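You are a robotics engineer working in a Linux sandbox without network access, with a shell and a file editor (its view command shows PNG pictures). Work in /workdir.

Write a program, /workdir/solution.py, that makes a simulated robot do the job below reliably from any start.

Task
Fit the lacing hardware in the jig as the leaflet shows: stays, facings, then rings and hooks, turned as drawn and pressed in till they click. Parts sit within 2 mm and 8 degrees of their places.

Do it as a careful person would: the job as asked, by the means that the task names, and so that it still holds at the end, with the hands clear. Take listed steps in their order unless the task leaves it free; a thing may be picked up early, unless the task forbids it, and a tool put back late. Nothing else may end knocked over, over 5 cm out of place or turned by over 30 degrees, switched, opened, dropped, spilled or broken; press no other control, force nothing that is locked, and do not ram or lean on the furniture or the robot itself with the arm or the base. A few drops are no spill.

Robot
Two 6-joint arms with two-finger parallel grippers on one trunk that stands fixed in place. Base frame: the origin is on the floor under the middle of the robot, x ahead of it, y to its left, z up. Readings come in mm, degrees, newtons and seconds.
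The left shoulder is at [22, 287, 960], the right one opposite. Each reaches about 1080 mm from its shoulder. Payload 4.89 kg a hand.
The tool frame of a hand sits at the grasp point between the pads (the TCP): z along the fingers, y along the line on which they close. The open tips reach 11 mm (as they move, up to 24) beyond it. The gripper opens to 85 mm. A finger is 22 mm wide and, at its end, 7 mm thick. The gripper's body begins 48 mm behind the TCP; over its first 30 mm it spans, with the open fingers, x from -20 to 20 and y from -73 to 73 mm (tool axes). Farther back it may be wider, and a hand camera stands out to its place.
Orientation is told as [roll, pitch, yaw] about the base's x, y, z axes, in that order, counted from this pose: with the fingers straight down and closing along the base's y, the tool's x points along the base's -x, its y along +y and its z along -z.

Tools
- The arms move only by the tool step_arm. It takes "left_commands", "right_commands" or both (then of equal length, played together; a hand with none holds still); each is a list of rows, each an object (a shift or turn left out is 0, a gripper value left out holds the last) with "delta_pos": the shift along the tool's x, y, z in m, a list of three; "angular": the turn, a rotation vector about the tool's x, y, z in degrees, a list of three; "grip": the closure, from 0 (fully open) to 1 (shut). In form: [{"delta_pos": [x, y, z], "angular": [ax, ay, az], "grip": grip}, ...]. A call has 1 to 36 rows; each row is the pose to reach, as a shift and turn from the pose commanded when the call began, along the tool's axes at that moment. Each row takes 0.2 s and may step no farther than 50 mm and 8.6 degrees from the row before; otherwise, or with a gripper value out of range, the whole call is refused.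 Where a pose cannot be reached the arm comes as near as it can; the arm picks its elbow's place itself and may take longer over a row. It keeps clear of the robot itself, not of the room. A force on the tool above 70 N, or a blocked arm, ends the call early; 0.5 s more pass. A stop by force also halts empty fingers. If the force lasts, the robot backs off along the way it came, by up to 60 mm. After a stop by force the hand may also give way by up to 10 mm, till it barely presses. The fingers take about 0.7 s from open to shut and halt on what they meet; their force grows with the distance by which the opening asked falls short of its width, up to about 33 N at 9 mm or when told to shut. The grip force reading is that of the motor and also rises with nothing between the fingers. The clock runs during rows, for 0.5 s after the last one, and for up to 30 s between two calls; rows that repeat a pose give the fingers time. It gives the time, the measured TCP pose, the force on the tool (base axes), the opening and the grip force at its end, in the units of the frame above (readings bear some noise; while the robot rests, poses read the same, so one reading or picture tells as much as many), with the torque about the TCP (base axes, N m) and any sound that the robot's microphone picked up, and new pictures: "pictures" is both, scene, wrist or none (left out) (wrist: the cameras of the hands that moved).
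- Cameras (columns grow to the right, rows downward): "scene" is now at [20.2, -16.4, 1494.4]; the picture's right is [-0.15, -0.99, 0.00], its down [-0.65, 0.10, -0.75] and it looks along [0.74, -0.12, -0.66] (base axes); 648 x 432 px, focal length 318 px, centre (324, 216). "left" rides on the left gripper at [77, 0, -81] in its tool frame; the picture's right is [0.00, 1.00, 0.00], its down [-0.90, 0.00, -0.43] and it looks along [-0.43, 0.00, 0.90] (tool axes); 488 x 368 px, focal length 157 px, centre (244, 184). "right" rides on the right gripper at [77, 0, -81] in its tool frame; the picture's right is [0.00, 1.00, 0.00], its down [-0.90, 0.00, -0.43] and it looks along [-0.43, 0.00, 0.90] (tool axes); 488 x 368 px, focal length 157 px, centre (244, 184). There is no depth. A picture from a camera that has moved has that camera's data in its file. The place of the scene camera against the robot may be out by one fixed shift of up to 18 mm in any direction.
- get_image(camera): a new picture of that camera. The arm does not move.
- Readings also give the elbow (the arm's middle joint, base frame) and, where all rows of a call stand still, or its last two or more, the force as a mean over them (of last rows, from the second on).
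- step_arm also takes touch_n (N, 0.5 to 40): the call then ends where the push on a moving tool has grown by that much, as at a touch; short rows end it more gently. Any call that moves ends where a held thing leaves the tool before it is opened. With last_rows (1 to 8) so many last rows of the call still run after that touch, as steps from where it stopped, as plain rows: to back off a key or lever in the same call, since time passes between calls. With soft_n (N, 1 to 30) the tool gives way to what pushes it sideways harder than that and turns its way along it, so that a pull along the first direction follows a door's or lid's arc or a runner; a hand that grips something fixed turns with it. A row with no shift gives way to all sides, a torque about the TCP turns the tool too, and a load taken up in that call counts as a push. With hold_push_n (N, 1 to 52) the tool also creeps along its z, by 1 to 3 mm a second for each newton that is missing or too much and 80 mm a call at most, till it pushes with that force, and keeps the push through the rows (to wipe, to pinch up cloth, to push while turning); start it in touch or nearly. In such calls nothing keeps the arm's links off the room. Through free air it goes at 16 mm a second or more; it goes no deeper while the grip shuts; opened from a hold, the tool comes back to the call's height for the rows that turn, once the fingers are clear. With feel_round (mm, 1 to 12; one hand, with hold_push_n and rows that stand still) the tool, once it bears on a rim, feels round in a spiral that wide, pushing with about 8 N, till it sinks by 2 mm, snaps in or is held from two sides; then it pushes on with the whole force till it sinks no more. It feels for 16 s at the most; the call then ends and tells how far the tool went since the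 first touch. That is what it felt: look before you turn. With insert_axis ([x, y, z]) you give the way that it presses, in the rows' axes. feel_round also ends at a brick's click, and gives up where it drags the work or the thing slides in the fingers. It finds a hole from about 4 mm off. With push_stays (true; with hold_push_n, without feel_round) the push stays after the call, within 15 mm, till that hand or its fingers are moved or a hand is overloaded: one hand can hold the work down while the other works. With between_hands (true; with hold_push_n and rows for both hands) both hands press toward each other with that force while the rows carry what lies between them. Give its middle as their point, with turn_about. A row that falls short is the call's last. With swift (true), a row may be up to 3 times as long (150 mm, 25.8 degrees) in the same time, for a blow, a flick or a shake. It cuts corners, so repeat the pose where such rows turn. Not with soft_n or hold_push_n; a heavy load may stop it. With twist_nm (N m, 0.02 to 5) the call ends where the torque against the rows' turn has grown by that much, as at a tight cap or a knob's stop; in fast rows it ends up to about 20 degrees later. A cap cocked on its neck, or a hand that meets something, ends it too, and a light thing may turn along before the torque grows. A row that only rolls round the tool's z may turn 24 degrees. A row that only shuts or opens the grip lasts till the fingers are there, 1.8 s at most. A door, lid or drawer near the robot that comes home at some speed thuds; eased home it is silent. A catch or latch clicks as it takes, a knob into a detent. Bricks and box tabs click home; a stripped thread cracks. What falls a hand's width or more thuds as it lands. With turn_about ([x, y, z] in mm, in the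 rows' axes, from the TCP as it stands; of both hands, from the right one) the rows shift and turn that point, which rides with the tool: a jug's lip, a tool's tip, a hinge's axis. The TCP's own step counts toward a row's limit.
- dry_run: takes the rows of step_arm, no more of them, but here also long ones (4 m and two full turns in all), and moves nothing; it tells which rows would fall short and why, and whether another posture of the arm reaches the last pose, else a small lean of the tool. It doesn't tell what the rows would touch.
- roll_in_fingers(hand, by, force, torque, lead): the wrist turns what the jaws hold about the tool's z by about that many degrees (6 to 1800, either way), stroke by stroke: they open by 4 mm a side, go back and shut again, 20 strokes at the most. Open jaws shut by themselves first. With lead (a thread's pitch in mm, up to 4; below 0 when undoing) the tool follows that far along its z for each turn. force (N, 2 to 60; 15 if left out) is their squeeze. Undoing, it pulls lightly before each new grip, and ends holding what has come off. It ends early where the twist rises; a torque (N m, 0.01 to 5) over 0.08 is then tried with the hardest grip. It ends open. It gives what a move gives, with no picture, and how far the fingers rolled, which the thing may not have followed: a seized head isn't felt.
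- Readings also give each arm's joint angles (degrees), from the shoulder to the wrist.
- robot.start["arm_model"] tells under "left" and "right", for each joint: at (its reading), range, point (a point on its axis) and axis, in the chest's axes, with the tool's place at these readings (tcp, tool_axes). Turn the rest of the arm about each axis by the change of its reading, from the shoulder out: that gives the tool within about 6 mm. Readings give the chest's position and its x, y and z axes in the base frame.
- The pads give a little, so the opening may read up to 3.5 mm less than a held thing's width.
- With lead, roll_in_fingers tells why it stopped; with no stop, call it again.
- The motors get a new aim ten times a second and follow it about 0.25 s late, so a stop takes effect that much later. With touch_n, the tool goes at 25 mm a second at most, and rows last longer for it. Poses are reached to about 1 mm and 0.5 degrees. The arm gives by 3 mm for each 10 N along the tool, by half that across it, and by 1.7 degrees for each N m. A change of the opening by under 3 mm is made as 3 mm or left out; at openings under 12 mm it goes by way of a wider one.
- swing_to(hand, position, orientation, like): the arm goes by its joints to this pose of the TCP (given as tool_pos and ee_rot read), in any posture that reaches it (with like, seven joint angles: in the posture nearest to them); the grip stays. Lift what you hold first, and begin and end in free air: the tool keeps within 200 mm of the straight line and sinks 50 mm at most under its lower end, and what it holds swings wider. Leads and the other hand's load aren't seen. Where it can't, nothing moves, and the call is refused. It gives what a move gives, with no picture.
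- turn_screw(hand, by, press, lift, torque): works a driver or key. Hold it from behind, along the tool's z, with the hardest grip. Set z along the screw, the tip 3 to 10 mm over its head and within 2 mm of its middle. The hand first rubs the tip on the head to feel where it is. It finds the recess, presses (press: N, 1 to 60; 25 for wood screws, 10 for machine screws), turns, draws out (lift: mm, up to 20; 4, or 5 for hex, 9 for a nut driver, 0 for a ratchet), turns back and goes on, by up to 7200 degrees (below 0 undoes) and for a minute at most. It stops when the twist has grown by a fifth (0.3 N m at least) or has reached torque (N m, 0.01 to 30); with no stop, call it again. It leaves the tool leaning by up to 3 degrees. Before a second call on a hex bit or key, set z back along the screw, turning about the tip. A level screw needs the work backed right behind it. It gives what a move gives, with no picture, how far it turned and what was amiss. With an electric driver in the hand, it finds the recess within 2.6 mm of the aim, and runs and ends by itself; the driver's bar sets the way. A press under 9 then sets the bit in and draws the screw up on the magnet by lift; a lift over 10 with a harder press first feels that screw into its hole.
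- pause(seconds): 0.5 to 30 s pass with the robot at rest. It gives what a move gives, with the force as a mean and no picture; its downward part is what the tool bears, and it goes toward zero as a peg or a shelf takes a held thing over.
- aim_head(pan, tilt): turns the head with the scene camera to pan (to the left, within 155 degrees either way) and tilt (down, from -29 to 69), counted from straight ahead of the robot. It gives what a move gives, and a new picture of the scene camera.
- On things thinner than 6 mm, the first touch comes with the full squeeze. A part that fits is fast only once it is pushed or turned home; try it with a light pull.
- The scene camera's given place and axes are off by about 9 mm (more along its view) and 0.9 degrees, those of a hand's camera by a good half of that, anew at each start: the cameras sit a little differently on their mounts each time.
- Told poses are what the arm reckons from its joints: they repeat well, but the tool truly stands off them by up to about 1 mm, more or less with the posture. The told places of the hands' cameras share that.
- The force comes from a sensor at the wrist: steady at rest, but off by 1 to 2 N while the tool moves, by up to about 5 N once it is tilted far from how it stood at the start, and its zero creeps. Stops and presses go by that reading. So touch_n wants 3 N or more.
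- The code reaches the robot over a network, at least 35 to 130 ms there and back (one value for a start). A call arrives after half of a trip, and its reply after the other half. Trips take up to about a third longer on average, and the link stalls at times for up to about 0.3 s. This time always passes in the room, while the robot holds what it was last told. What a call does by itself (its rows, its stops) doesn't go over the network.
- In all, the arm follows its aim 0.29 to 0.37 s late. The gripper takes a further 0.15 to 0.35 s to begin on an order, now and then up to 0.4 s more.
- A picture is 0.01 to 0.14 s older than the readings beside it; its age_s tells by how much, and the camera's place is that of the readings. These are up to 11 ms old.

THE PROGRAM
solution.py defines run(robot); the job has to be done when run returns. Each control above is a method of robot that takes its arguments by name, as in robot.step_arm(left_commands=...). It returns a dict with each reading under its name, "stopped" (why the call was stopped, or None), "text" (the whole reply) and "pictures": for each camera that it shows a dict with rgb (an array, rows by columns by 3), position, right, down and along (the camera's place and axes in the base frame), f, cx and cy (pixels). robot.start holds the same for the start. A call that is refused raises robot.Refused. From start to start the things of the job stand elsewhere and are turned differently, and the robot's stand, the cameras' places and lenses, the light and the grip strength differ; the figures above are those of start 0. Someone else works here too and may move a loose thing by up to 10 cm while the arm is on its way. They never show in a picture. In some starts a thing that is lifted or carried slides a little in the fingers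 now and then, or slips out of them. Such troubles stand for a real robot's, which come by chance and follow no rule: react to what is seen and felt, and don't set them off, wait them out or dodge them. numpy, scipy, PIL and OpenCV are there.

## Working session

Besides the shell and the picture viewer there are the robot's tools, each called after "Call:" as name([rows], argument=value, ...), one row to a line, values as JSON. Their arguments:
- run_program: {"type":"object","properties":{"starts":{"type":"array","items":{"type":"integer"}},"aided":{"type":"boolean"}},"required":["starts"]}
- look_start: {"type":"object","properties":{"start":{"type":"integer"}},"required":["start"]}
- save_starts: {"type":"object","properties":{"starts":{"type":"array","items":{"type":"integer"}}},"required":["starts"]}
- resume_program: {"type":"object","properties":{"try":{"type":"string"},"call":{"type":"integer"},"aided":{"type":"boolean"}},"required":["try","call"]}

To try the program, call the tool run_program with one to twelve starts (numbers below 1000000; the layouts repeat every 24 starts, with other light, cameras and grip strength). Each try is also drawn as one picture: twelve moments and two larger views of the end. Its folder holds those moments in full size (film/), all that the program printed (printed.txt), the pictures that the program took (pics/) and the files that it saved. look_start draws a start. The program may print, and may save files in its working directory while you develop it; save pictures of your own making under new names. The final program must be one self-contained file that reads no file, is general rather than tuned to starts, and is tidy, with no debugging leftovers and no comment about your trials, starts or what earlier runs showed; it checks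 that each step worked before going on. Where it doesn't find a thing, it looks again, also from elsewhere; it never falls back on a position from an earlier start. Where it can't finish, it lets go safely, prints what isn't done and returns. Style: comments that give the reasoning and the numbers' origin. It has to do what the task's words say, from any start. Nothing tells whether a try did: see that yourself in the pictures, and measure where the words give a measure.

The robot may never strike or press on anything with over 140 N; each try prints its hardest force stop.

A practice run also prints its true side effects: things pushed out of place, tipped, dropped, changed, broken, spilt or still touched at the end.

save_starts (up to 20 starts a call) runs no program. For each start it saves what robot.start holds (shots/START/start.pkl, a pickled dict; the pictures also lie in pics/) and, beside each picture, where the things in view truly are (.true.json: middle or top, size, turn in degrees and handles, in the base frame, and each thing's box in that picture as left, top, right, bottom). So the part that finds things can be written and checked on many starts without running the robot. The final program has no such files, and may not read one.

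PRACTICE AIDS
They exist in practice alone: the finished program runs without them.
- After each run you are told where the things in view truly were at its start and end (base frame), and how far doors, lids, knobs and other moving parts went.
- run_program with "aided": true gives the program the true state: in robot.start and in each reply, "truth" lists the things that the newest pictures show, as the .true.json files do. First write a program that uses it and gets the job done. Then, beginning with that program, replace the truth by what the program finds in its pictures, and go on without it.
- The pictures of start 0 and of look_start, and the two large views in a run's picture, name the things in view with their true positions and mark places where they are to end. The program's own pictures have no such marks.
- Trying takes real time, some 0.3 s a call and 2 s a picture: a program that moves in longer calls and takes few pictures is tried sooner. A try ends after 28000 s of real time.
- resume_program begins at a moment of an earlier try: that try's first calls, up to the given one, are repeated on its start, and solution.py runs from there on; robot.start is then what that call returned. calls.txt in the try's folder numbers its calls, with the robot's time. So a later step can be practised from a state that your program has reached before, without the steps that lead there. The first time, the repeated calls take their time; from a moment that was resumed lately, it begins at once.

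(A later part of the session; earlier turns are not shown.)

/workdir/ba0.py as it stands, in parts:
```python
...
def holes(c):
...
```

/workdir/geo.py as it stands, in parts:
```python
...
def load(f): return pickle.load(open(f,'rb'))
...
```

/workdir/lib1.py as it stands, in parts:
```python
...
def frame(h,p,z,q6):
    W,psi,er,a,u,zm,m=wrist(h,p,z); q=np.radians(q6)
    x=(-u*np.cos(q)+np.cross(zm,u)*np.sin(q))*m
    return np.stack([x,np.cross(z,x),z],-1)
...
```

View /workdir/tmp/v.png

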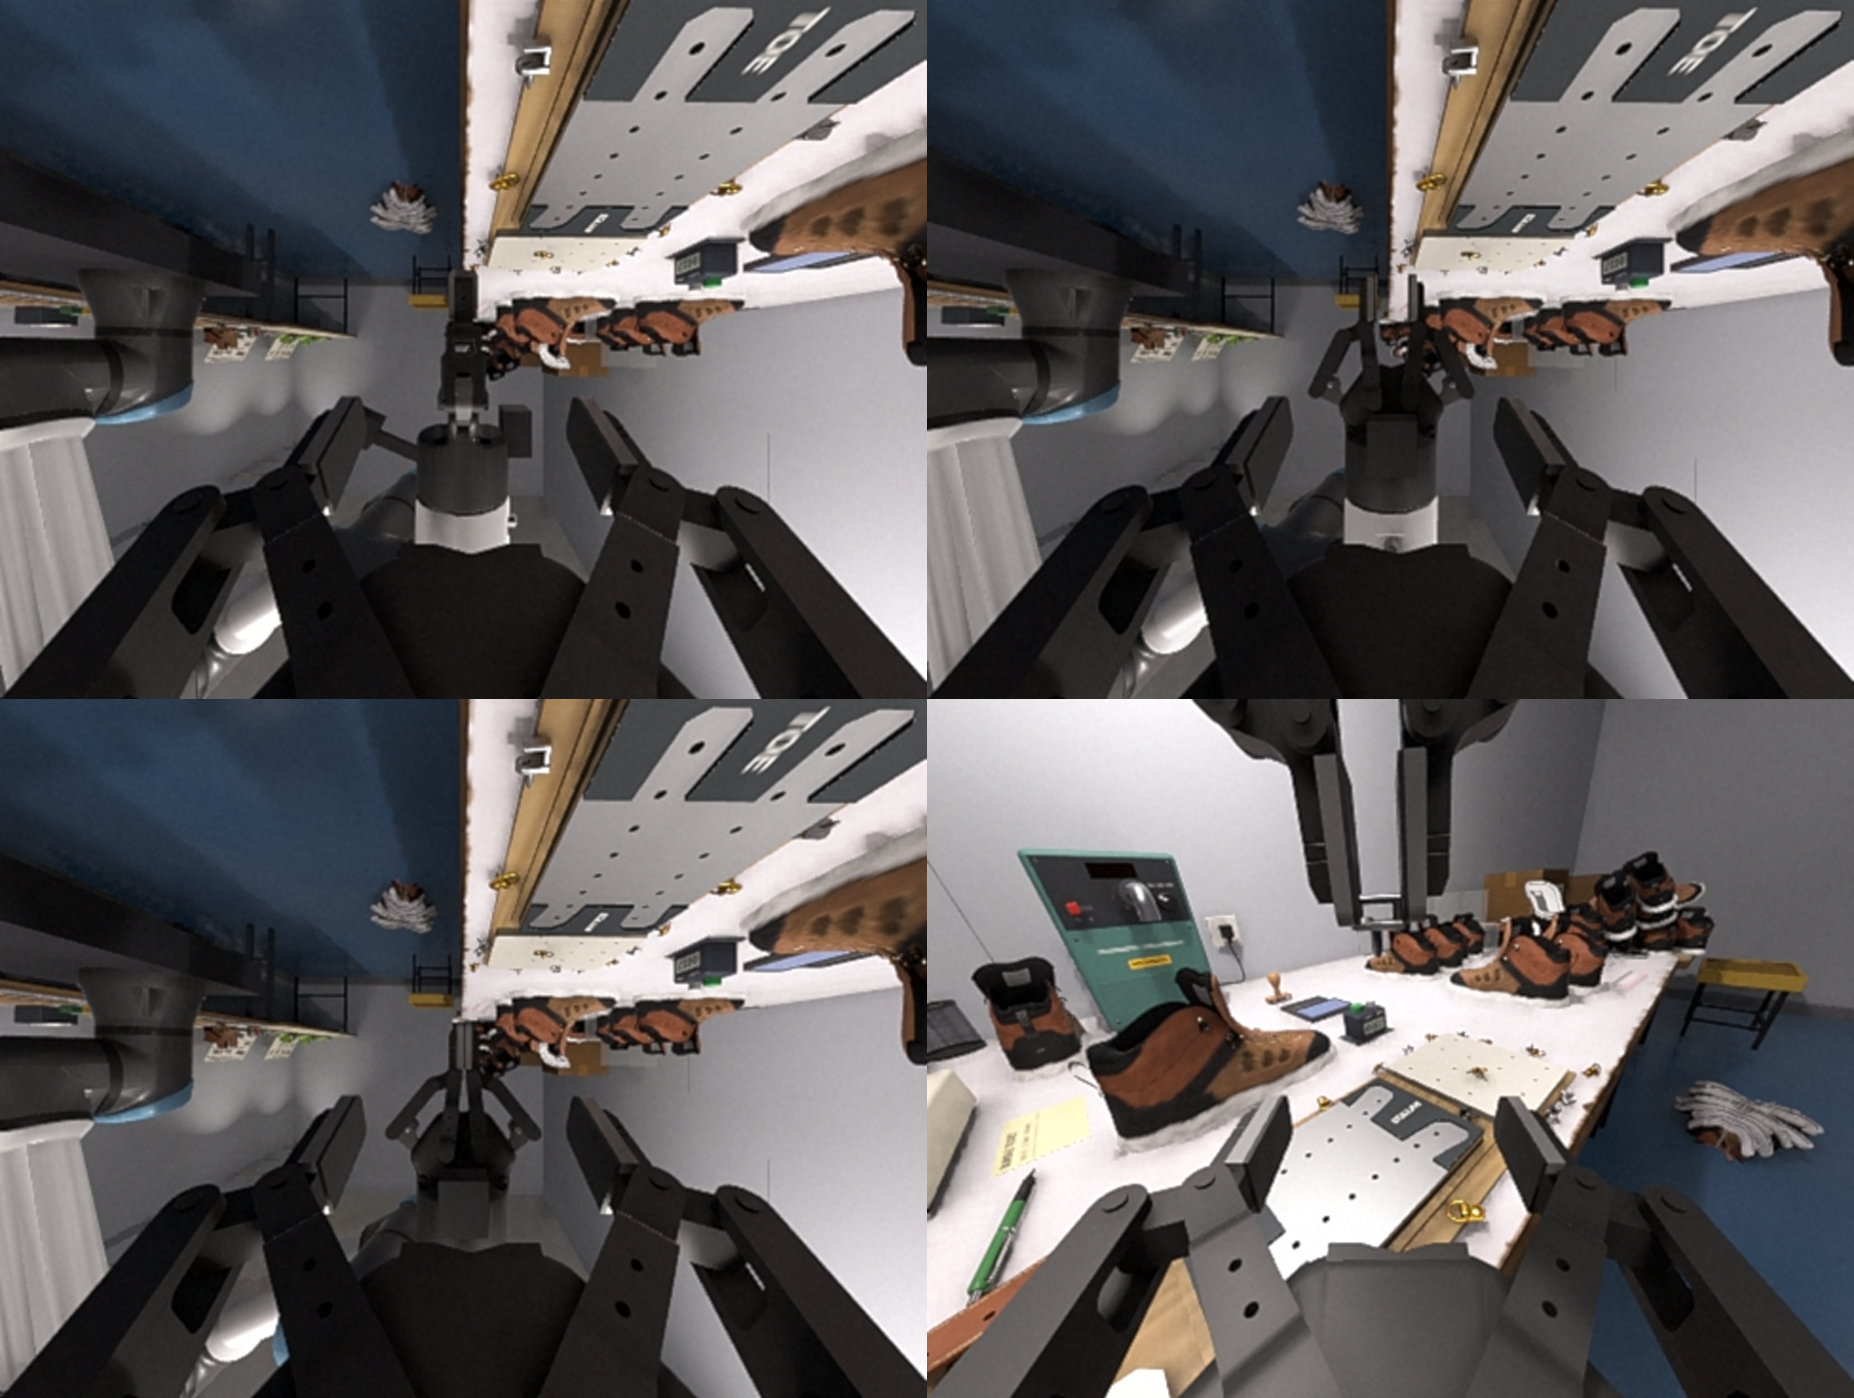

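```bash
cd /workdir; df -h . | tail -1; mkdir -p src; cat > src/a_base.py <<'E'
import itertools

import cv2
import numpy as np
from scipy.optimize import least_squares
from scipy.spatial import cKDTree
from scipy.spatial.transform import Rotation

X, Y, Z = np.eye(3)
inv, norm = np.linalg.inv, np.linalg.norm


class Trouble(Exception):
    """A step did not work out; whoever catches this looks again or gives up."""


# ------------------------------------------------------------------ rigid motions
# Poses are 4 x 4 matrices in mm. All helpers take stacks of them as well.

def rigid(axes=np.eye(3), place=(0, 0, 0)):
    axes, place = np.asarray(axes), np.asarray(place)
    pose = np.zeros(np.broadcast_shapes(axes.shape[:-2], place.shape[:-1]) + (4, 4))
    pose[..., :3, :3], pose[..., :3, 3], pose[..., 3, 3] = axes, place, 1
    return pose


def shift(by):
    return rigid(place=by)


def turn(vector):
    """The turn by a rotation vector in degrees."""
    vector = np.asarray(vector, float)
    axes = Rotation.from_rotvec(vector.reshape(-1, 3), degrees=True).as_matrix()
    return rigid(axes.reshape(vector.shape + (3,)))


def twist(six):
    """A turn (degrees) and a shift (mm) as one pose."""
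    return shift(six[..., 3:]) @ turn(six[..., :3])


def turn_of(pose):
    return Rotation.from_matrix(pose[..., :3, :3]).as_rotvec(degrees=True)


def carry(pose, points):
    return points @ np.swapaxes(pose[..., :3, :3], -1, -2) + (
        pose[..., None, :3, 3] if np.ndim(points) > 1 else pose[..., :3, 3])


def unit(v):
    return v / np.maximum(norm(v, axis=-1, keepdims=True), 1e-9)


def dot(a, b):
    return (a * b).sum(-1)


def angle(a, b):
    return np.degrees(np.arccos(np.clip(dot(unit(a), unit(b)), -1, 1)))


def heading(degrees):
    a = np.radians(degrees)
    return np.stack([np.cos(a), np.sin(a), 0 * a], -1)


def grid(*axes):
    return np.array(list(itertools.product(*axes)), float)


def box_gap(points, boxes):
    """Distance (never overrated) from points to the nearest box; below 0 inside."""
    gap = np.full(points.shape[:-1], np.inf)
    for low, high in boxes:
        gap = np.minimum(gap, np.maximum(low - points, points - high).max(-1))
    return gap


# ------------------------------------------------------------------ the work board
# Board frame: origin on the bench under the middle of the jig, y toward TOE, z up.
# The sizes were measured on the board itself, by triangulation and by touch.

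BOARD_TOP, RACK_TOP, TRAY_TOP, JIG_FLOOR, JIG_RIM = 8, 16, 19, 24, 28
BENCH_EDGE = -133
WHITE, WOOD, CREAM = (205, 205, 205), (170, 130, 80), (190, 190, 175)
STEEL, SLATE, LEATHER = (160, 160, 162), (60, 65, 70), (140, 75, 55)
FIXTURES = [  # x from, to; y from, to; top; colour
    (BENCH_EDGE, 600, -900, 900, 0, WHITE),
    (-100, 100, -305, 355, BOARD_TOP, WOOD),
    (-80, 80, -123, 123, 13, WOOD),
    (-93, 93, -291, -145, TRAY_TOP, CREAM),
    (-72, 72, -115, 115, JIG_FLOOR, STEEL),
    (-72, 72, 60, 115, JIG_RIM, SLATE),
    (-72, 72, -115, -53, JIG_RIM, SLATE),
] + [(-100, 100, y - 4, y + 4, RACK_TOP, WOOD) for y in (169, 239, 307)]
# The rest of the bench belongs to other work: boots and a counter behind the board,
# boots on the right, the leaflet's stand on the left. No part of the arm goes there.
KEEP_OUT = [(175, 600, -900, 900, 165), (-20, 600, -900, -500, 165), (-110, 600, 378, 900, 275)]
SOLIDS = np.array([[(b[0], b[2], -50), (b[1], b[3], b[4])] for b in FIXTURES + KEEP_OUT], float)

TRAY_HOLES = grid(-72 + 45 * np.arange(4), -165 - 36 * np.arange(4), [TRAY_TOP])
# A row has eight holes at 24 mm from TOE on, and bends outward toward the collar.
ROW_Y, ROW_BEND, ROW_X = 85 - 24 * np.arange(8), np.array([0, 0, 0, 0, .3, 1.7, 4.3, 8.5]), 31
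RACK_Y = 241
STRIPS = {"stay": dict(thick=2, rack_x=23, seat=JIG_FLOOR, colour=WHITE),
          "facing": dict(thick=3, rack_x=72, seat=JIG_FLOOR + 2, colour=LEATHER)}


def row_holes(side):
    """A strip's holes in its own frame; side is -1 for the near row, 1 for the far."""
    return np.stack([side * ROW_BEND, ROW_Y, 0 * ROW_Y], -1)


def jig_holes(side, height):
    return row_holes(side) + (side * ROW_X, 0, height)


# ------------------------------------------------------------------ the arm's build

DOWN = rigid(np.diag([-1., 1., -1.]))  # fingers down, as the readings count from it
CAMERA = rigid([[0, -.9026, -.4305], [1, 0, 0], [0, -.4305, .9026]], (77, 0, -81))
# Lengths from robot.start["arm_model"], for the left arm; the right is its mirror image.
SHOULDER, SIDESTEP, UPPER_ARM, FOREARM, WRIST, TOOL = (60, 420, 960), 134, 425, 392, 100, 242


def tip_reach(width):
    """How far the fingertips stand beyond the TCP: they swing on 57.5 mm links."""
    return 11 + np.sqrt(57.5 ** 2 - (width / 2 - 5.5) ** 2) - 44


def finger_boxes(width):
    """Both pads (22 x 7 mm) and the fingers behind them (16 x 13 mm), in the tool frame."""
    end, near = tip_reach(width), width / 2
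    boxes = np.array([[(-11, near, end - 38), (11, near + 7, end)],
                      [(-8, near, end - 45), (8, near + 13, end - 6)]])
    return np.concatenate([boxes, np.sort(boxes * (1, -1, 1), axis=1)])


def finger_points(width):
    return np.concatenate([
        grid(np.linspace(low[0], high[0], 5), (low[1], high[1]), high[2] - np.array([0, 4, 9, 16, 25]))
        for low, high in finger_boxes(width)])


def hand_balls(width):
    """Knuckles, body, cable box, camera and wrist as balls: x, y, z, radius."""
    knuckles = [(0, s * y, z, r) for s in (-1, 1)
                for y, z, r in ((width / 2 + 14, tip_reach(width) - 52, 17), (48, -55, 24))]
    return np.array(knuckles + [(0, 0, -75, 36), (0, 0, -110, 42), (0, 0, -160, 46), (0, 0, -205, 52),
                                (0, 0, -TOOL, 62), (-42, 0, -95, 28), (82, 0, -92, 30)])


def wrist_frame(mirror, place, along):
    """The arm's plane and the axis of the last joint but one, for a TCP and its z."""
    along = along * mirror
    centre = place * mirror - TOOL * along - SHOULDER
    radius = np.maximum(np.hypot(centre[..., 0], centre[..., 1]), SIDESTEP)
    outward = heading(np.degrees(np.arctan2(centre[..., 1], centre[..., 0]) + np.arcsin(SIDESTEP / radius)))
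    across = np.cross(Z, outward)
    return centre, outward, across, unit(np.cross(along, across)), along


def posture(mirror, pose):
    """For poses in the base frame: the arm's stretch (mm) and its last three joints."""
    centre, outward, across, link, along = wrist_frame(mirror, pose[..., :3, 3], pose[..., :3, 2])
    end = centre - WRIST * link
    out, up = dot(end, outward), end[..., 2]
    stretch = np.hypot(out, up)
    elbow = np.arccos(np.clip((stretch ** 2 - UPPER_ARM ** 2 - FOREARM ** 2) / (2 * UPPER_ARM * FOREARM), -1, 1))
    lift = np.arctan2(out, up) - np.arctan2(FOREARM * np.sin(elbow), UPPER_ARM + FOREARM * np.cos(elbow))
    bend = np.degrees(lift + elbow + np.arctan2(link[..., 2], dot(link, outward)))
    x = pose[..., :3, 0] * mirror
    roll = np.degrees(np.arctan2(dot(x, np.cross(along, link)), -dot(x, link)))
    return stretch, bend, angle(-along, across), roll


def rolled_pose(mirror, place, along, roll):
    """The pose at a TCP and its z in which the last joint reads roll."""
    link, z = wrist_frame(mirror, place, along)[3:]
    roll = np.radians(roll)[..., None]
    x = (np.cross(z, link) * np.sin(roll) - link * np.cos(roll)) * mirror
    return rigid(np.stack([x, np.cross(along, x), along], -1), place)


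# ------------------------------------------------------------------ pictures

class View:
    """A picture with the pose of its camera (right, down, along) in the board frame."""

    CLEAR_ROWS = 196  # the fingers never reach higher in a hand camera's picture

    def __init__(self, picture, pose, tool=None):
        self.rgb = np.asarray(picture["rgb"], np.uint8)
        self.pose, self.tool, self.f = pose, tool, picture["f"]
        # OpenCV counts from the middle of the first pixel, the cameras from its corner.
        self.centre = np.array([picture["cx"], picture["cy"]]) - .5

    @property
    def eye(self):
        return self.pose[:3, 3]

    def pixels(self, points):
        local = (points - self.eye) @ self.pose[:3, :3]
        return self.centre + self.f * local[..., :2] / np.maximum(local[..., 2:], 1e-3)

    def shows(self, points, border=3):
        u, v = np.moveaxis(self.pixels(points), -1, 0)
        rows = self.rgb.shape[0] if self.tool is None else self.CLEAR_ROWS
        return (u > border) & (u < self.rgb.shape[1] - border) & (v > border) & (v < rows - border)

    def sample(self, points, image=None):
        return lookup(self.rgb.astype(np.float32) if image is None else image, self.pixels(points))


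def lookup(image, pixels):
    """Values of an image between its pixels."""
    flat = pixels.reshape(-1, 2).astype(np.float32)
    padded = np.concatenate([flat, np.zeros((-len(flat) % 1024, 2), np.float32)]).reshape(-1, 1024, 2)
    values = cv2.remap(image, padded, None, cv2.INTER_LINEAR, borderMode=cv2.BORDER_REPLICATE)
    return values.reshape((-1,) + image.shape[2:])[:len(flat)].reshape(pixels.shape[:-1] + image.shape[2:])


def plane(xs, ys, height):
    return np.stack(np.broadcast_arrays(xs[:, None], ys[None, :], height), -1).astype(float)


def match_board(view, span, yaws):
    """Where in a view the board lies, by its colours: the correlation and its pose."""
    cell = 4
    xs, ys = np.arange(-120, 121, cell), np.arange(-320, 371, cell)
    drawn = np.zeros((len(xs), len(ys), 3), np.float32)
    strips = [(x - 14, x + 14, RACK_Y - 103, RACK_Y + 103, 0, s["colour"])
              for s in STRIPS.values() for x in (-s["rack_x"] - 4, s["rack_x"] + 4)]
    for x0, x1, y0, y1, _, colour in FIXTURES + strips:
        drawn[np.ix_((xs > x0) & (xs < x1), (ys > y0) & (ys < y1))] = colour
    steps = np.arange(-span, span + 1, cell)
    wide = plane(np.arange(xs[0] - span, xs[-1] + span + 1, cell),
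                 np.arange(ys[0] - span, ys[-1] + span + 1, cell), TRAY_TOP)
    best = -1, None
    for yaw in yaws:
        points = carry(turn(Z * yaw), wide)
        seen, inside = view.sample(points), view.shows(points)
        if inside.any():
            seen[~inside] = seen[inside].mean(0)
            fit = cv2.matchTemplate(seen, cv2.GaussianBlur(drawn, (0, 0), 1), cv2.TM_CCOEFF_NORMED)
            i, j = np.unravel_index(fit.argmax(), fit.shape)
            if fit[i, j] > best[0]:
                best = fit[i, j], turn(Z * yaw) @ shift((steps[i], steps[j], 0))
    return best


def find_holes(view, holes, reach):
    """Looks for each hole within reach (mm) of its place; gives indices and pixels."""
    cell, rim = .25, 3.9  # holes are 4 to 5 mm wide, so 3.9 mm out lies their bright rim
    steps = np.arange(-reach - 5, reach + 5.01, cell)
    patch, grey = plane(steps, steps, 0), view.rgb.astype(np.float32).mean(2)
    rounds = np.rint(heading(np.arange(0, 360, 30))[:, :2] * rim / cell).astype(int)
    steep = angle(view.eye - holes, Z) < 62
    found, pixels = [], []
    for k in np.flatnonzero(view.shows(holes, 6) & steep & (norm(holes - view.eye, axis=1) < 260)):
        seen = view.sample(holes[k] + patch, grey)
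        soft = cv2.GaussianBlur(seen, (0, 0), .5 / cell)
        around = np.min([np.roll(soft, step, (0, 1)) for step in rounds], 0)
        dark = (1 - soft / (around + 1)) * (norm(patch, axis=-1) <= reach)
        peak = np.unravel_index(dark.argmax(), dark.shape)
        if dark[peak] < .3:
            continue
        middle, depth = patch[peak], around[peak] - soft[peak]
        for _ in range(3):
            weight = np.clip((around[peak] - seen) / depth * 1.6 - .3, 0, 1)
            weight *= norm(patch - middle, axis=-1) < rim - .3
            middle = (patch * weight[..., None]).sum((0, 1)) / weight.sum()
        if 7 < weight.sum() * cell ** 2 < 30:
            found.append(k)
            pixels.append(view.pixels(holes[k] + middle))
    return np.array(found, int), np.reshape(pixels, (-1, 2))
E
cat > tmp/t1.py <<'E'
import sys,pickle,glob,json,time
exec(open('/workdir/src/a_base.py').read())
for d in sorted(glob.glob('/workdir/shots/*')):
    s=pickle.load(open(d+'/start.pkl','rb')); p=s['pictures']['scene']
    cam=rigid(np.stack([p['right'],p['down'],p['along']],1),p['position'])
    g=shift((750,0,760)); t=time.time()
    sc,T=match_board(View(p,inv(g)@cam),400,range(-30,31,5))
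    tr=json.load(open(glob.glob(d+'/pics/*scene.true.json')[0]))
    tr=tr if isinstance(tr,list) else tr.get('things',tr)
    st=[o['centre'] for o in tr if 'stay' in o['name']]
    print(d[-3:],round(sc,2),(g@T)[:3,3].round(),turn_of(T)[2].round(),np.mean(st,0)-[0,241,0],round(time.time()-t,2))
E
python3 tmp/t1.py
```

```text
/dev/vda        252G  1.5G   80G   2% /
s/0 0.52 [ 734. -120.  760.] 0.0 [ 732. -120.  777.] 0.45
s/1 0.45 [858.  20. 760.] 0.0 [832.  30. 777.] 0.35
/10 0.5 [650. -60. 760.] 0.0 [682. -70. 777.] 0.36
/11 0.55 [722.  16. 760.] 0.0 [732.  30. 777.] 0.37
s/2 0.49 [706. 104. 760.] 0.0 [682.  80. 777.] 0.39
/24 0.53 [ 710. -100.  760.] 0.0 [ 732. -120.  777.] 0.38
/25 0.49 [830.  24. 760.] 0.0 [832.  30. 777.] 0.35
s/3 0.57 [658. -76. 760.] 0.0 [682. -70. 777.] 0.33
s/4 0.54 [702. -36. 760.] 0.0 [732. -20. 777.] 0.33
/48 0.51 [ 742. -128.  760.] 0.0 [ 732. -120.  777.] 0.33
s/5 0.47 [734. -68. 760.] 0.0 [732. -70. 777.] 0.34
s/6 0.54 [754.  80. 760.] 0.0 [782.  80. 777.] 0.32
s/7 0.5 [734.  -4. 760.] 0.0 [732. -20. 777.] 0.35
s/8 0.43 [ 560. -465.  760.] 15.0 [832.  80. 777.] 0.31
s/9 0.42 [830. -92. 760.] 0.0 [ 832. -120.  777.] 0.33
```

```bash
cd /workdir; cat > tmp/t2.py <<'E'
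import sys,pickle,glob,json,time
exec(open('/workdir/src/a_base.py').read())
ims=[]
for d in (0,1,8,9,2,6):
    s=pickle.load(open(f'shots/{d}/start.pkl','rb')); p=s['pictures']['scene']
    cam=rigid(np.stack([p['right'],p['down'],p['along']],1),p['position'])
    v=View(p,cam); ims.append(v.sample(plane(np.arange(1100,450,-2),np.arange(650,-650,-2),779)))
cv2.imwrite('tmp/v.png',np.vstack([np.hstack(ims[i:i+2]) for i in (0,2,4)])[:,:,::-1])
E
python3 tmp/t2.py
```

```text
[ WARN:0@0.514] global loadsave.cpp:1063 imwrite_ Unsupported depth image for selected encoder is fallbacked to CV_8U.
```

View /workdir/tmp/v.png

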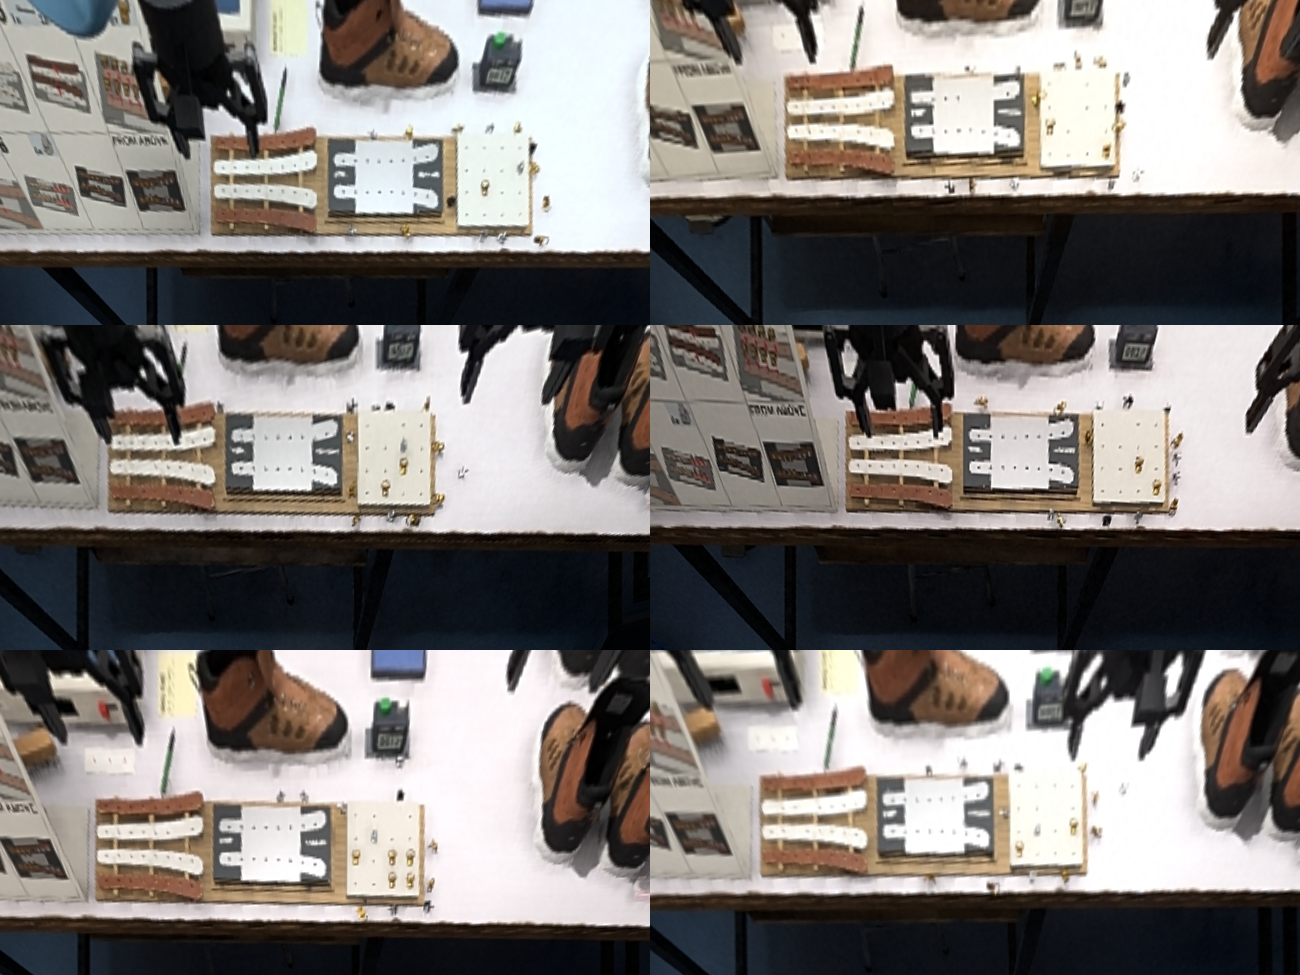

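```bash
cd /workdir; python3 - <<'E'
s=open('src/a_base.py').read()
a=s.index('def match_board'); b=s.index('def find_holes')
s=s[:a]+'''def match_board(view, span, yaws):
    """Where in a view the board lies, by its colours: the correlation and its pose."""
    cell = 4

    def pattern(rgb):  # brightness and warmth, less what changes slowly with the light
        both = np.dstack([rgb.mean(2), 2 * (rgb[..., 0] - rgb[..., 2])]).astype(np.float32)
        return cv2.GaussianBlur(both, (0, 0), 1) - cv2.GaussianBlur(both, (0, 0), 6)

    xs, ys = np.arange(-120, 121, cell), np.arange(-320, 371, cell)
    drawn = np.zeros((len(xs), len(ys), 3), np.float32)
    for x0, x1, y0, y1, _, colour in FIXTURES:
        drawn[np.ix_((xs > x0) & (xs < x1), (ys > y0) & (ys < y1))] = colour
    shapes = [(s["rack_x"], RACK_Y, s["colour"]) for s in STRIPS.values()] + [(ROW_X, 0, STEEL)]
    for (x, y, colour), side in itertools.product(shapes, (-1, 1)):
        corners = ((STRIP_OUTLINE + (x, y)) * (side, 1) - (xs[0], ys[0])) / cell
        cv2.fillPoly(drawn, [np.rint(corners[:, ::-1]).astype(np.int32)], colour)
    steps = np.arange(-span, span + 1, cell)
    wide = plane(np.arange(xs[0] - span, xs[-1] + span + 1, cell),
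                 np.arange(ys[0] - span, ys[-1] + span + 1, cell), TRAY_TOP)
    best = -1, None
    for yaw in yaws:
        points = carry(turn(Z * yaw), wide)
        seen = pattern(view.sample(points)) * view.shows(points)[..., None]
        fit = cv2.matchTemplate(seen, pattern(drawn), cv2.TM_CCORR_NORMED)
        i, j = np.unravel_index(fit.argmax(), fit.shape)
        if fit[i, j] > best[0]:
            best = fit[i, j], turn(Z * yaw) @ shift((steps[i], steps[j], 0))
    return best


'''+s[b:]
s=s.replace('''RACK_Y = 241
''','''RACK_Y = 241
STRIP_OUTLINE = np.array([  # of a far strip, from the line of its first holes
    (-6, 103), (8, 103), (14, 97), (14, 61), (15.2, 37), (16.6, 13), (18.5, -11), (23, -35), (35, -94),
    (29, -103), (8, -103), (1, -95), (-9, -35), (-12.3, 0), (-12.3, 97)])
''')
s=s.replace("WHITE, WOOD, CREAM = (205, 205, 205), (170, 130, 80), (190, 190, 175)","WHITE, WOOD, CREAM = (225, 225, 225), (185, 150, 105), (220, 220, 208)")
s=s.replace("(160, 160, 162), (60, 65, 70), (140, 75, 55)","(215, 215, 218), (80, 85, 90), (160, 95, 70)")
open('src/a_base.py','w').write(s)
E
python3 tmp/t1.py
```

```text
s/0 0.64 [ 738. -120.  760.] 0.0 [ 732. -120.  777.] 0.32
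s/1 0.53 [862.  20. 760.] 0.0 [832.  30. 777.] 0.35
/10 0.67 [654. -60. 760.] 0.0 [682. -70. 777.] 0.32
/11 0.66 [726.  20. 760.] 0.0 [732.  30. 777.] 0.33
s/2 0.61 [706. 108. 760.] 0.0 [682.  80. 777.] 0.41
/24 0.62 [714. -96. 760.] 0.0 [ 732. -120.  777.] 0.5
/25 0.6 [834.  24. 760.] 0.0 [832.  30. 777.] 0.46
s/3 0.66 [662. -76. 760.] 0.0 [682. -70. 777.] 0.41
s/4 0.62 [706. -36. 760.] 0.0 [732. -20. 777.] 0.35
/48 0.59 [ 742. -128.  760.] 0.0 [ 732. -120.  777.] 0.35
s/5 0.62 [734. -68. 760.] 0.0 [732. -70. 777.] 0.32
s/6 0.65 [758.  80. 760.] 0.0 [782.  80. 777.] 0.33
s/7 0.62 [738.   0. 760.] 0.0 [732. -20. 777.] 0.32
s/8 0.56 [838.  84. 760.] 0.0 [832.  80. 777.] 0.32
s/9 0.52 [838. -92. 760.] 0.0 [ 832. -120.  777.] 0.31
```

```bash
cd /workdir; cat > src/b_hand.py <<'E'


# ------------------------------------------------------------------ moving and looking

FREE = 25  # gap in transit: more than the tallest loose part (21 mm) can take up


class Hand:
    """One arm. Its methods take and give poses in the board frame."""

    def __init__(self, job, name):
        self.job, self.name = job, name
        self.mirror = np.array([1, 1 if name == "left" else -1, 1])
        self.board = rigid()  # the board in the base frame, as this arm reckons it
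        self.mount = CAMERA
        self.aim = self.home = self.reading  # rows count from the commanded pose
        self.opening = 85

    def read(self, what):
        return self.job.reply[f"{self.name}_{what}"]

    @property
    def reading(self):
        roll, pitch, yaw = self.read("ee_rot")
        return shift(self.read("tool_pos")) @ turn(Z * yaw) @ turn(Y * pitch) @ turn(X * roll) @ DOWN

    @property
    def pose(self):
        return inv(self.board) @ self.aim

    @property
    def measured(self):
        return inv(self.board) @ self.reading

    def outward(self, point):
        """The compass angle from this arm's shoulder to a point."""
        way = point - carry(inv(self.board), SHOULDER * self.mirror)
        return np.degrees(np.arctan2(way[1], way[0]))

    def reaches(self, poses, slack=0):
        """Keeps off the stretched elbow (817 mm), the straight wrist and the joints' stops."""
        stretch, bend, swing, roll = posture(self.mirror, self.board @ poses)
        return ((stretch < 803 + slack) & (stretch > 250) & (bend > -50) & (bend < 255)
                & (abs(swing - 90) < 65 + slack) & (abs(roll) < 168 + slack / 3))

    def gap(self, poses, width, fingers=True):
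        """How near the hand and wrist come to the fixtures and to the keep-out space."""
        balls = hand_balls(width)
        if fingers:
            balls = np.vstack([balls, [(x, s * (width / 2 + 4), tip_reach(width) - z, 6)
                                       for x in (-7, 7) for s in (-1, 1) for z in (5, 20)]])
        gap = (box_gap(carry(poses, balls[:, :3]), SOLIDS) - balls[:, 3]).min(-1)
        base = self.board @ poses
        centre, _, across, link, _ = wrist_frame(self.mirror, base[..., :3, 3], base[..., :3, 2])
        for sideways in (0, SIDESTEP):  # the wrist's first joint and the forearm's end
            joint = (centre - WRIST * link - sideways * across + SHOULDER) * self.mirror
            gap = np.minimum(gap, box_gap(carry(inv(self.board), joint), SOLIDS) - 65)
        return gap

    def line(self, start, end, stride=45):
        """Poses from start (left out) to end, no farther apart than a row may step."""
        start, end = self.board @ start, self.board @ end
        way, turning = end[:3, 3] - start[:3, 3], turn_of(inv(start) @ end)
        first, last = posture(self.mirror, np.array([start, end]))[3]
        count = int(max(norm(way) / stride, norm(turning) / 8)) + 1
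        while True:
            part = np.arange(1, count + 1)[:, None] / count
            if norm(turning) < 30 and abs(last - first) < 90:
                poses = shift(part * way) @ start @ turn(part * turning)
            else:  # the last joint cannot wrap round, so a wide turn follows its angle
                along = unit(start[:3, 2] * (1 - part) + end[:3, 2] * part)
                poses = rolled_pose(self.mirror, start[:3, 3] + part * way, along,
                                    first + part[:, 0] * (last - first))
            steps = inv(np.concatenate([[start], poses[:-1]])) @ poses
            if norm(turn_of(steps), axis=1).max() < 8.4:
                return list(inv(self.board) @ poses)
            count += 1

    def play(self, poses, **options):
        """Runs through poses; tells whether the call was ended early by a touch."""
        for first in range(0, len(poses), 36):
            aims = self.board @ np.array(poses[first:first + 36])
            steps = inv(self.aim) @ aims
            rows = [{"delta_pos": list(step[:3, 3] / 1000), "angular": list(turn_of(step)),
                     "grip": 1 - self.opening / 85} for step in steps]
            last = first + 36 >= len(poses)
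            given = {key: value for key, value in options.items() if last or key != "pictures"}
            self.job.reply = self.job.robot.step_arm(**{self.name + "_commands": rows}, **given)
            if self.job.reply["stopped"] or "hold_push_n" in options:
                self.aim = self.reading
                self.aim[:3, :3] = aims[norm(aims[:, :3, 3] - self.aim[:3, 3], axis=1).argmin(), :3, :3]
                if "touch_n" in options or "hold_push_n" in options:
                    return True
                raise Trouble(f"the {self.name} arm was stopped: {self.job.reply['stopped']}")
            self.aim = aims[-1]
            miss = inv(self.aim) @ self.reading
            if norm(miss[:3, 3]) > 5 or norm(turn_of(miss)) > 3:
                self.aim = self.reading
                raise Trouble(f"the {self.name} arm fell short of a pose")
            if norm(self.read("force")) < 4:
                # The arm lands within 0.5 mm of its aim, by chance. A share of each
                # miss keeps our record of the aim from drifting, without chasing that.
                self.aim = self.aim @ twist(.3 * np.r_[turn_of(miss), miss[:3, 3]])
        return False

    def move(self, *stations, stride=45, rest=0, **options):
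        """Straight lines through the stations; rest rows let the arm settle."""
        poses = [self.pose]
        for station in stations:
            poses += self.line(poses[-1], station, stride)
        return self.play(poses[1:] + poses[-1:] * rest, **options)

    def route(self, end, load=0):
        """The lowest way to a pose that keeps clear; load is how far a held thing hangs out."""
        start = self.pose
        low = min(start[2, 3], end[2, 3])
        for height in low + np.array([0, 15, 30, 50, 80, 120, 170, 230, 300]):
            over = [shift(Z * max(height - pose[2, 3], 0)) @ pose for pose in (start, end)]
            ends = self.gap(np.array([start, end]), self.opening)
            poses = np.array([over[0]] + self.line(*over, stride=15))
            need = FREE + load if norm(end[:3, 3] - start[:3, 3]) > 10 else min(FREE + load, ends.min())
            if self.gap(poses, self.opening).min() > need - 1 and self.reaches(poses, 12).all():
                return [over[0]] * int(height > start[2, 3]) + [over[1]] * int(height > end[2, 3]) + [end]
        return None

    def travel(self, end, load=0, **options):
        self.job.make_way_for(self)
        stations = self.route(end, load)
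        if stations is None:  # far out there is no height to spare: go by way of a nearer pose
            between = shift(-120 * heading(self.outward(end[:3, 3])) + 60 * Z) @ self.pose
            self.move(*self.route(between, load) or [])
            stations = self.route(end, load)
        if stations is None:
            raise Trouble(f"the {self.name} arm finds no clear way")
        self.move(*stations, **options)

    def grip(self, width, **options):
        """Opens or shuts the fingers where they are; gives the opening that they reach."""
        self.opening = width
        self.play([self.pose], **options)
        return self.read("width")

    def view(self):
        """The picture that came with the last reply."""
        return View(self.job.reply["pictures"][self.name], self.measured @ self.mount, self.measured)

    def look(self, pose=None, load=0):
        if pose is None:
            self.play([self.pose], pictures="wrist")
        else:
            self.travel(pose, load, rest=2, pictures="wrist")
        return self.view()

    def lookouts(self, target, distance, spots):
        """Free poses from which the camera has the target in sight at one of the spots."""
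        out = self.outward(target)
        leans = [(0, 0)] + [(lean, side) for lean in (18, 35) for side in (0, -55, 55, -110, 110)] + [(50, 0)]
        tools = np.array([turn(-lean * heading(out + side + 90)) @ turn(Z * (out + spin)) @ DOWN
                          for lean, side in leans for spin in (0, -45, 45, -90, 90, -135, 135)])
        cameras = tools @ self.mount
        rays = carry(rigid(cameras[:, :3, :3]), unit(np.array(spots, float)))
        reach = distance * np.array([1, 1.2, 1.45, 1.75])[:, None, None, None]
        eyes = target - reach * rays
        poses = (shift(eyes - cameras[:, None, :3, 3]) @ tools[:, None]).reshape(-1, 4, 4)
        eyes = eyes.reshape(-1, 3)
        good = self.reaches(poses) & (angle(eyes - target, Z) < 56)
        poses, eyes = poses[good], eyes[good]
        sight = target + unit(eyes - target)[:, None] * np.arange(4, 64, 4)[:, None]
        good = (self.gap(poses, self.opening) > FREE) & (box_gap(sight, SOLIDS).min(1) > 2)
        return poses[good], eyes[good]

    def effort(self, poses):
        """About how many rows it takes to get to each pose."""
        roll = posture(self.mirror, self.board @ poses)[3] - posture(self.mirror, self.aim)[3]
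        turning = np.hypot(roll, angle(poses[..., :3, 2], self.pose[:3, 2]))
        return np.maximum(turning / 8, norm(poses[..., :3, 3] - self.pose[:3, 3], axis=-1) / 45)

    def look_at(self, target, distance, others=()):
        """A close picture of a point, from as far as may be from the other views' sides."""
        spots = grid((-.9, -.45, 0, .45, .9), (-.85, -.5, -.15), [1])
        poses, eyes = self.lookouts(target, distance, spots)
        if not len(poses):
            raise Trouble(f"the {self.name} camera cannot get near")
        apart = np.min([angle(eyes - target, view.eye - target) for view in others]
                       or [60 - angle(eyes - target, Z)], 0)
        worth = np.minimum(apart, 60) - 45 * norm(eyes - target, axis=1) / distance - 1.2 * self.effort(poses)
        return self.look(poses[worth.argmax()])

    def calibrate(self, target):
        """Finds the board and the camera's true seat, from holes seen with the wrist turned about."""
        holes = np.vstack([TRAY_HOLES, jig_holes(-1, JIG_FLOOR), jig_holes(1, JIG_FLOOR)])
        out, views = self.outward(target), []
        for lean, spin, distance in ((10, 0, 220), (10, 0, 140), (45, 0, 100), (35, 80, 110), (0, 80, 140),
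                                     (0, -80, 140), (35, -80, 110)):
            poses, eyes = self.lookouts(target, distance, [(0, -.45, 1)])
            wish = turn(-lean * heading(out + 90)) @ turn(Z * (out + spin)) @ DOWN
            view = self.look(poses[(norm(turn_of(inv(wish) @ poses), axis=1)
                                    + norm(eyes - target, axis=1) / 5).argmin()])
            if not views:  # the head camera leaves the board 40 mm in doubt, more than a hole's pitch
                self.board = self.board @ match_board(view, 60, np.arange(-6, 7, 2))[1]
            views.append((view, self.reading))
            for reach in (8, 3) if len(views) < 5 else (3,):
                count, scatter = self.fit_mount(views, holes, reach)
        if count < 50 or scatter > .5:
            raise Trouble(f"the {self.name} camera's pictures do not agree with the board")

    def fit_mount(self, views, holes, reach):
        def place(board, mount):
            for view, tool in views:
                view.pose = inv(board) @ tool @ mount

        def misses(x):
            place(board @ twist(x[:6]), CAMERA @ twist(x[6:]))
            seen = [(view.pixels(holes[k]) - pixels).ravel() for (view, _), (k, pixels) in zip(views, found)]
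            return np.concatenate(seen)

        # The board lies level; the camera sits within about 6 mm and 0.6 degrees of its told place.
        doubt = np.array([.1, .1, 5, 30, 30, 10, .6, .6, .6, 6, 6, 6])
        board = shift(self.board[:3, 3]) @ turn(Z * turn_of(self.board)[2])
        place(self.board, self.mount)
        found = [find_holes(view, holes, reach) for view, _ in views]
        x = np.zeros(12)
        for scale in (2, .3):
            x = least_squares(lambda x: np.r_[misses(x), .2 * x / doubt], x, loss="soft_l1", f_scale=scale).x
        self.board, self.mount = board @ twist(x[:6]), CAMERA @ twist(x[6:])
        left = abs(misses(x))
        return len(left) // 2, np.median(left) if len(left) else np.inf
E
cat > src/y_job0.py <<'E'


class Job:
    def __init__(self, robot):
        self.robot, self.reply = robot, robot.start
        self.left, self.right = self.hands = Hand(self, "left"), Hand(self, "right")
        self.busy = None

    def make_way_for(self, hand):
        """Only one arm is over the board at a time."""
        other, self.busy = self.busy, hand
        if other not in (None, hand):
            self.park(other)

    def park(self, hand):
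        aside = rigid(DOWN[:3, :3], (430, 480 * hand.mirror[1], 1120))
        hand.move(*hand.route(inv(hand.board) @ aside))

    def find_board(self):
        guess = shift((750, 0, 760))  # the middle of the search: ahead, at bench height
        picture = self.reply["pictures"]["scene"]
        for pan in (0, -25, 25, None):
            camera = rigid(np.stack([picture[k] for k in ("right", "down", "along")], 1), picture["position"])
            score, found = match_board(View(picture, inv(guess) @ camera), 400, range(-30, 31, 5))
            if score > .42:
                for hand in self.hands:
                    hand.board = guess @ found
                return
            if pan is not None:
                self.reply = self.robot.aim_head(pan=pan, tilt=45)
                picture = self.reply["pictures"]["scene"]
        raise Trouble("the work board is not in sight")
E
cat > src/dev.py <<'E'


# ---- dev only
import pickle as _pk, time as _tm, os as _os
np.set_printoptions(precision=2, suppress=True, linewidth=200)
_N = [0]
TAG = ['']
_view = Hand.view
def _saved_view(self):
    v = _view(self); _N[0] += 1
    r = {k: x for k, x in self.job.reply.items() if k not in ('pictures', 'text')}
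    _pk.dump(dict(png=cv2.imencode('.png', v.rgb)[1], f=v.f, cx=v.centre[0] + .5, cy=v.centre[1] + .5, pose=v.pose, tool=v.tool, board=self.board,
                  mount=self.mount, hand=self.name, read=r, tag=TAG[0], opening=self.opening), open(f'v{_N[0]:03d}.pkl', 'wb'))
    v.n = _N[0]
    return v
Hand.view = _saved_view
def show(h, t=''):
    r = h.job.reply
    print(f"[{r['time']:.0f}]", t, h.measured[:3, 3], 'F', h.read('force'), h.read('torque'), 'w', h.read('width'), h.read('grasp_force'), r['stopped'] and r['stopped'][:60],
          {k: v for k, v in r.items() if not k.startswith(('left', 'right', 'chest', 'head', 'time', 'text', 'pictures', 'truth', 'stopped'))})
def truth(job, hand=None):
    out = []
    B = inv((hand or job.right).board)
    for o in job.reply.get('truth') or []:
        out.append(dict(o, at=carry(B, np.array(o['centre'], float))))
    return out
def save_state(job, name):
    robot, reply = job.robot, job.reply; job.robot = job.reply = None
    st = dict(job={k: v for k, v in job.__dict__.items() if k not in ('left', 'right', 'hands', 'busy')}, busy=job.busy and job.busy.name,
              hands=[{k: v for k, v in h.__dict__.items() if k != 'job'} for h in job.hands])
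    _pk.dump(st, open(name, 'wb')); job.robot, job.reply = robot, reply
    print('STATE', name, 'time', reply['time'])
def load_state(robot, name):
    job = Job(robot); st = _pk.load(open(name, 'rb'))
    job.__dict__.update(st['job']); job.robot, job.reply = robot, robot.start
    for h, d in zip(job.hands, st['hands']): h.__dict__.update(d)
    job.busy = st['busy'] and getattr(job, st['busy'])
    return job
E
cat > exp_collect.py <<'E'
def run(robot):
    job = Job(robot); t0 = _tm.time()
    job.find_board()
    job.park(job.left)
    TAG[0] = 'cal'
    job.right.calibrate(np.array([0, -150, TRAY_TOP + 5.]))
    h = job.right
    print('right', h.board[:3, 3], turn_of(h.board), turn_of(inv(CAMERA) @ h.mount), (inv(CAMERA) @ h.mount)[:3, 3], job.reply['time'], _tm.time() - t0)
    job.left.board = h.board
    job.left.calibrate(np.array([0, 0, JIG_FLOOR + 2.]))
    h = job.left
    print('left', h.board[:3, 3], turn_of(h.board), turn_of(inv(CAMERA) @ h.mount), (inv(CAMERA) @ h.mount)[:3, 3], job.reply['time'], _tm.time() - t0)
    save_state(job, 'cal.pkl')
    parts = {}
    TAG[0] = 'survey'
    for y in (150, 30, -90, -210, -330):
        h = job.left if y > -50 else job.right
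        for x in (-70, 90):
            t = np.array([x, y, 30.])
            poses, eyes = h.lookouts(t, 140, [(0, -.45, 1)])
            k = (angle(eyes - t, Z) + norm(eyes - t, axis=1) / 3 + h.effort(poses)).argmin()
            h.look(poses[k])
            for o in truth(job):
                if 'ring' in o['name'] or 'hook' in o['name']:
                    if all(norm(o['at'] - p['at']) > 5 for p in parts.values()): parts[len(parts)] = o
    print(len(parts), 'parts', job.reply['time'], _tm.time() - t0)
    for k, o in sorted(parts.items(), key=lambda a: a[1]['at'][1]):
        print(k, o['name'], o['at'], o['yaw'], o['tilt'])
        h = job.left if o['at'][1] + h.board[1, 3] > 0 else job.right
        TAG[0] = f'part{k}'; vs = []
        for i in range(4):
            try: vs.append(h.look_at(o['at'], 65, vs))
            except Trouble as e: print(e); break
        print('   ', [(v.n, int(norm(v.eye - o['at'])), int(angle(v.eye - o['at'], Z))) for v in vs], job.reply['time'], _tm.time() - t0)
    _pk.dump(parts, open('parts.pkl', 'wb'))
E
cat > mk.sh <<'E'
#!/bin/bash
# usage: mk.sh exp.py  -> solution.py (dev build)
cd /workdir; cat src/[a-y]_*.py src/dev.py "$@" > solution.py; python3 -c "import ast;ast.parse(open('solution.py').read())"
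E
chmod +x mk.sh; ./mk.sh exp_collect.py
```

```text
(no output)
```

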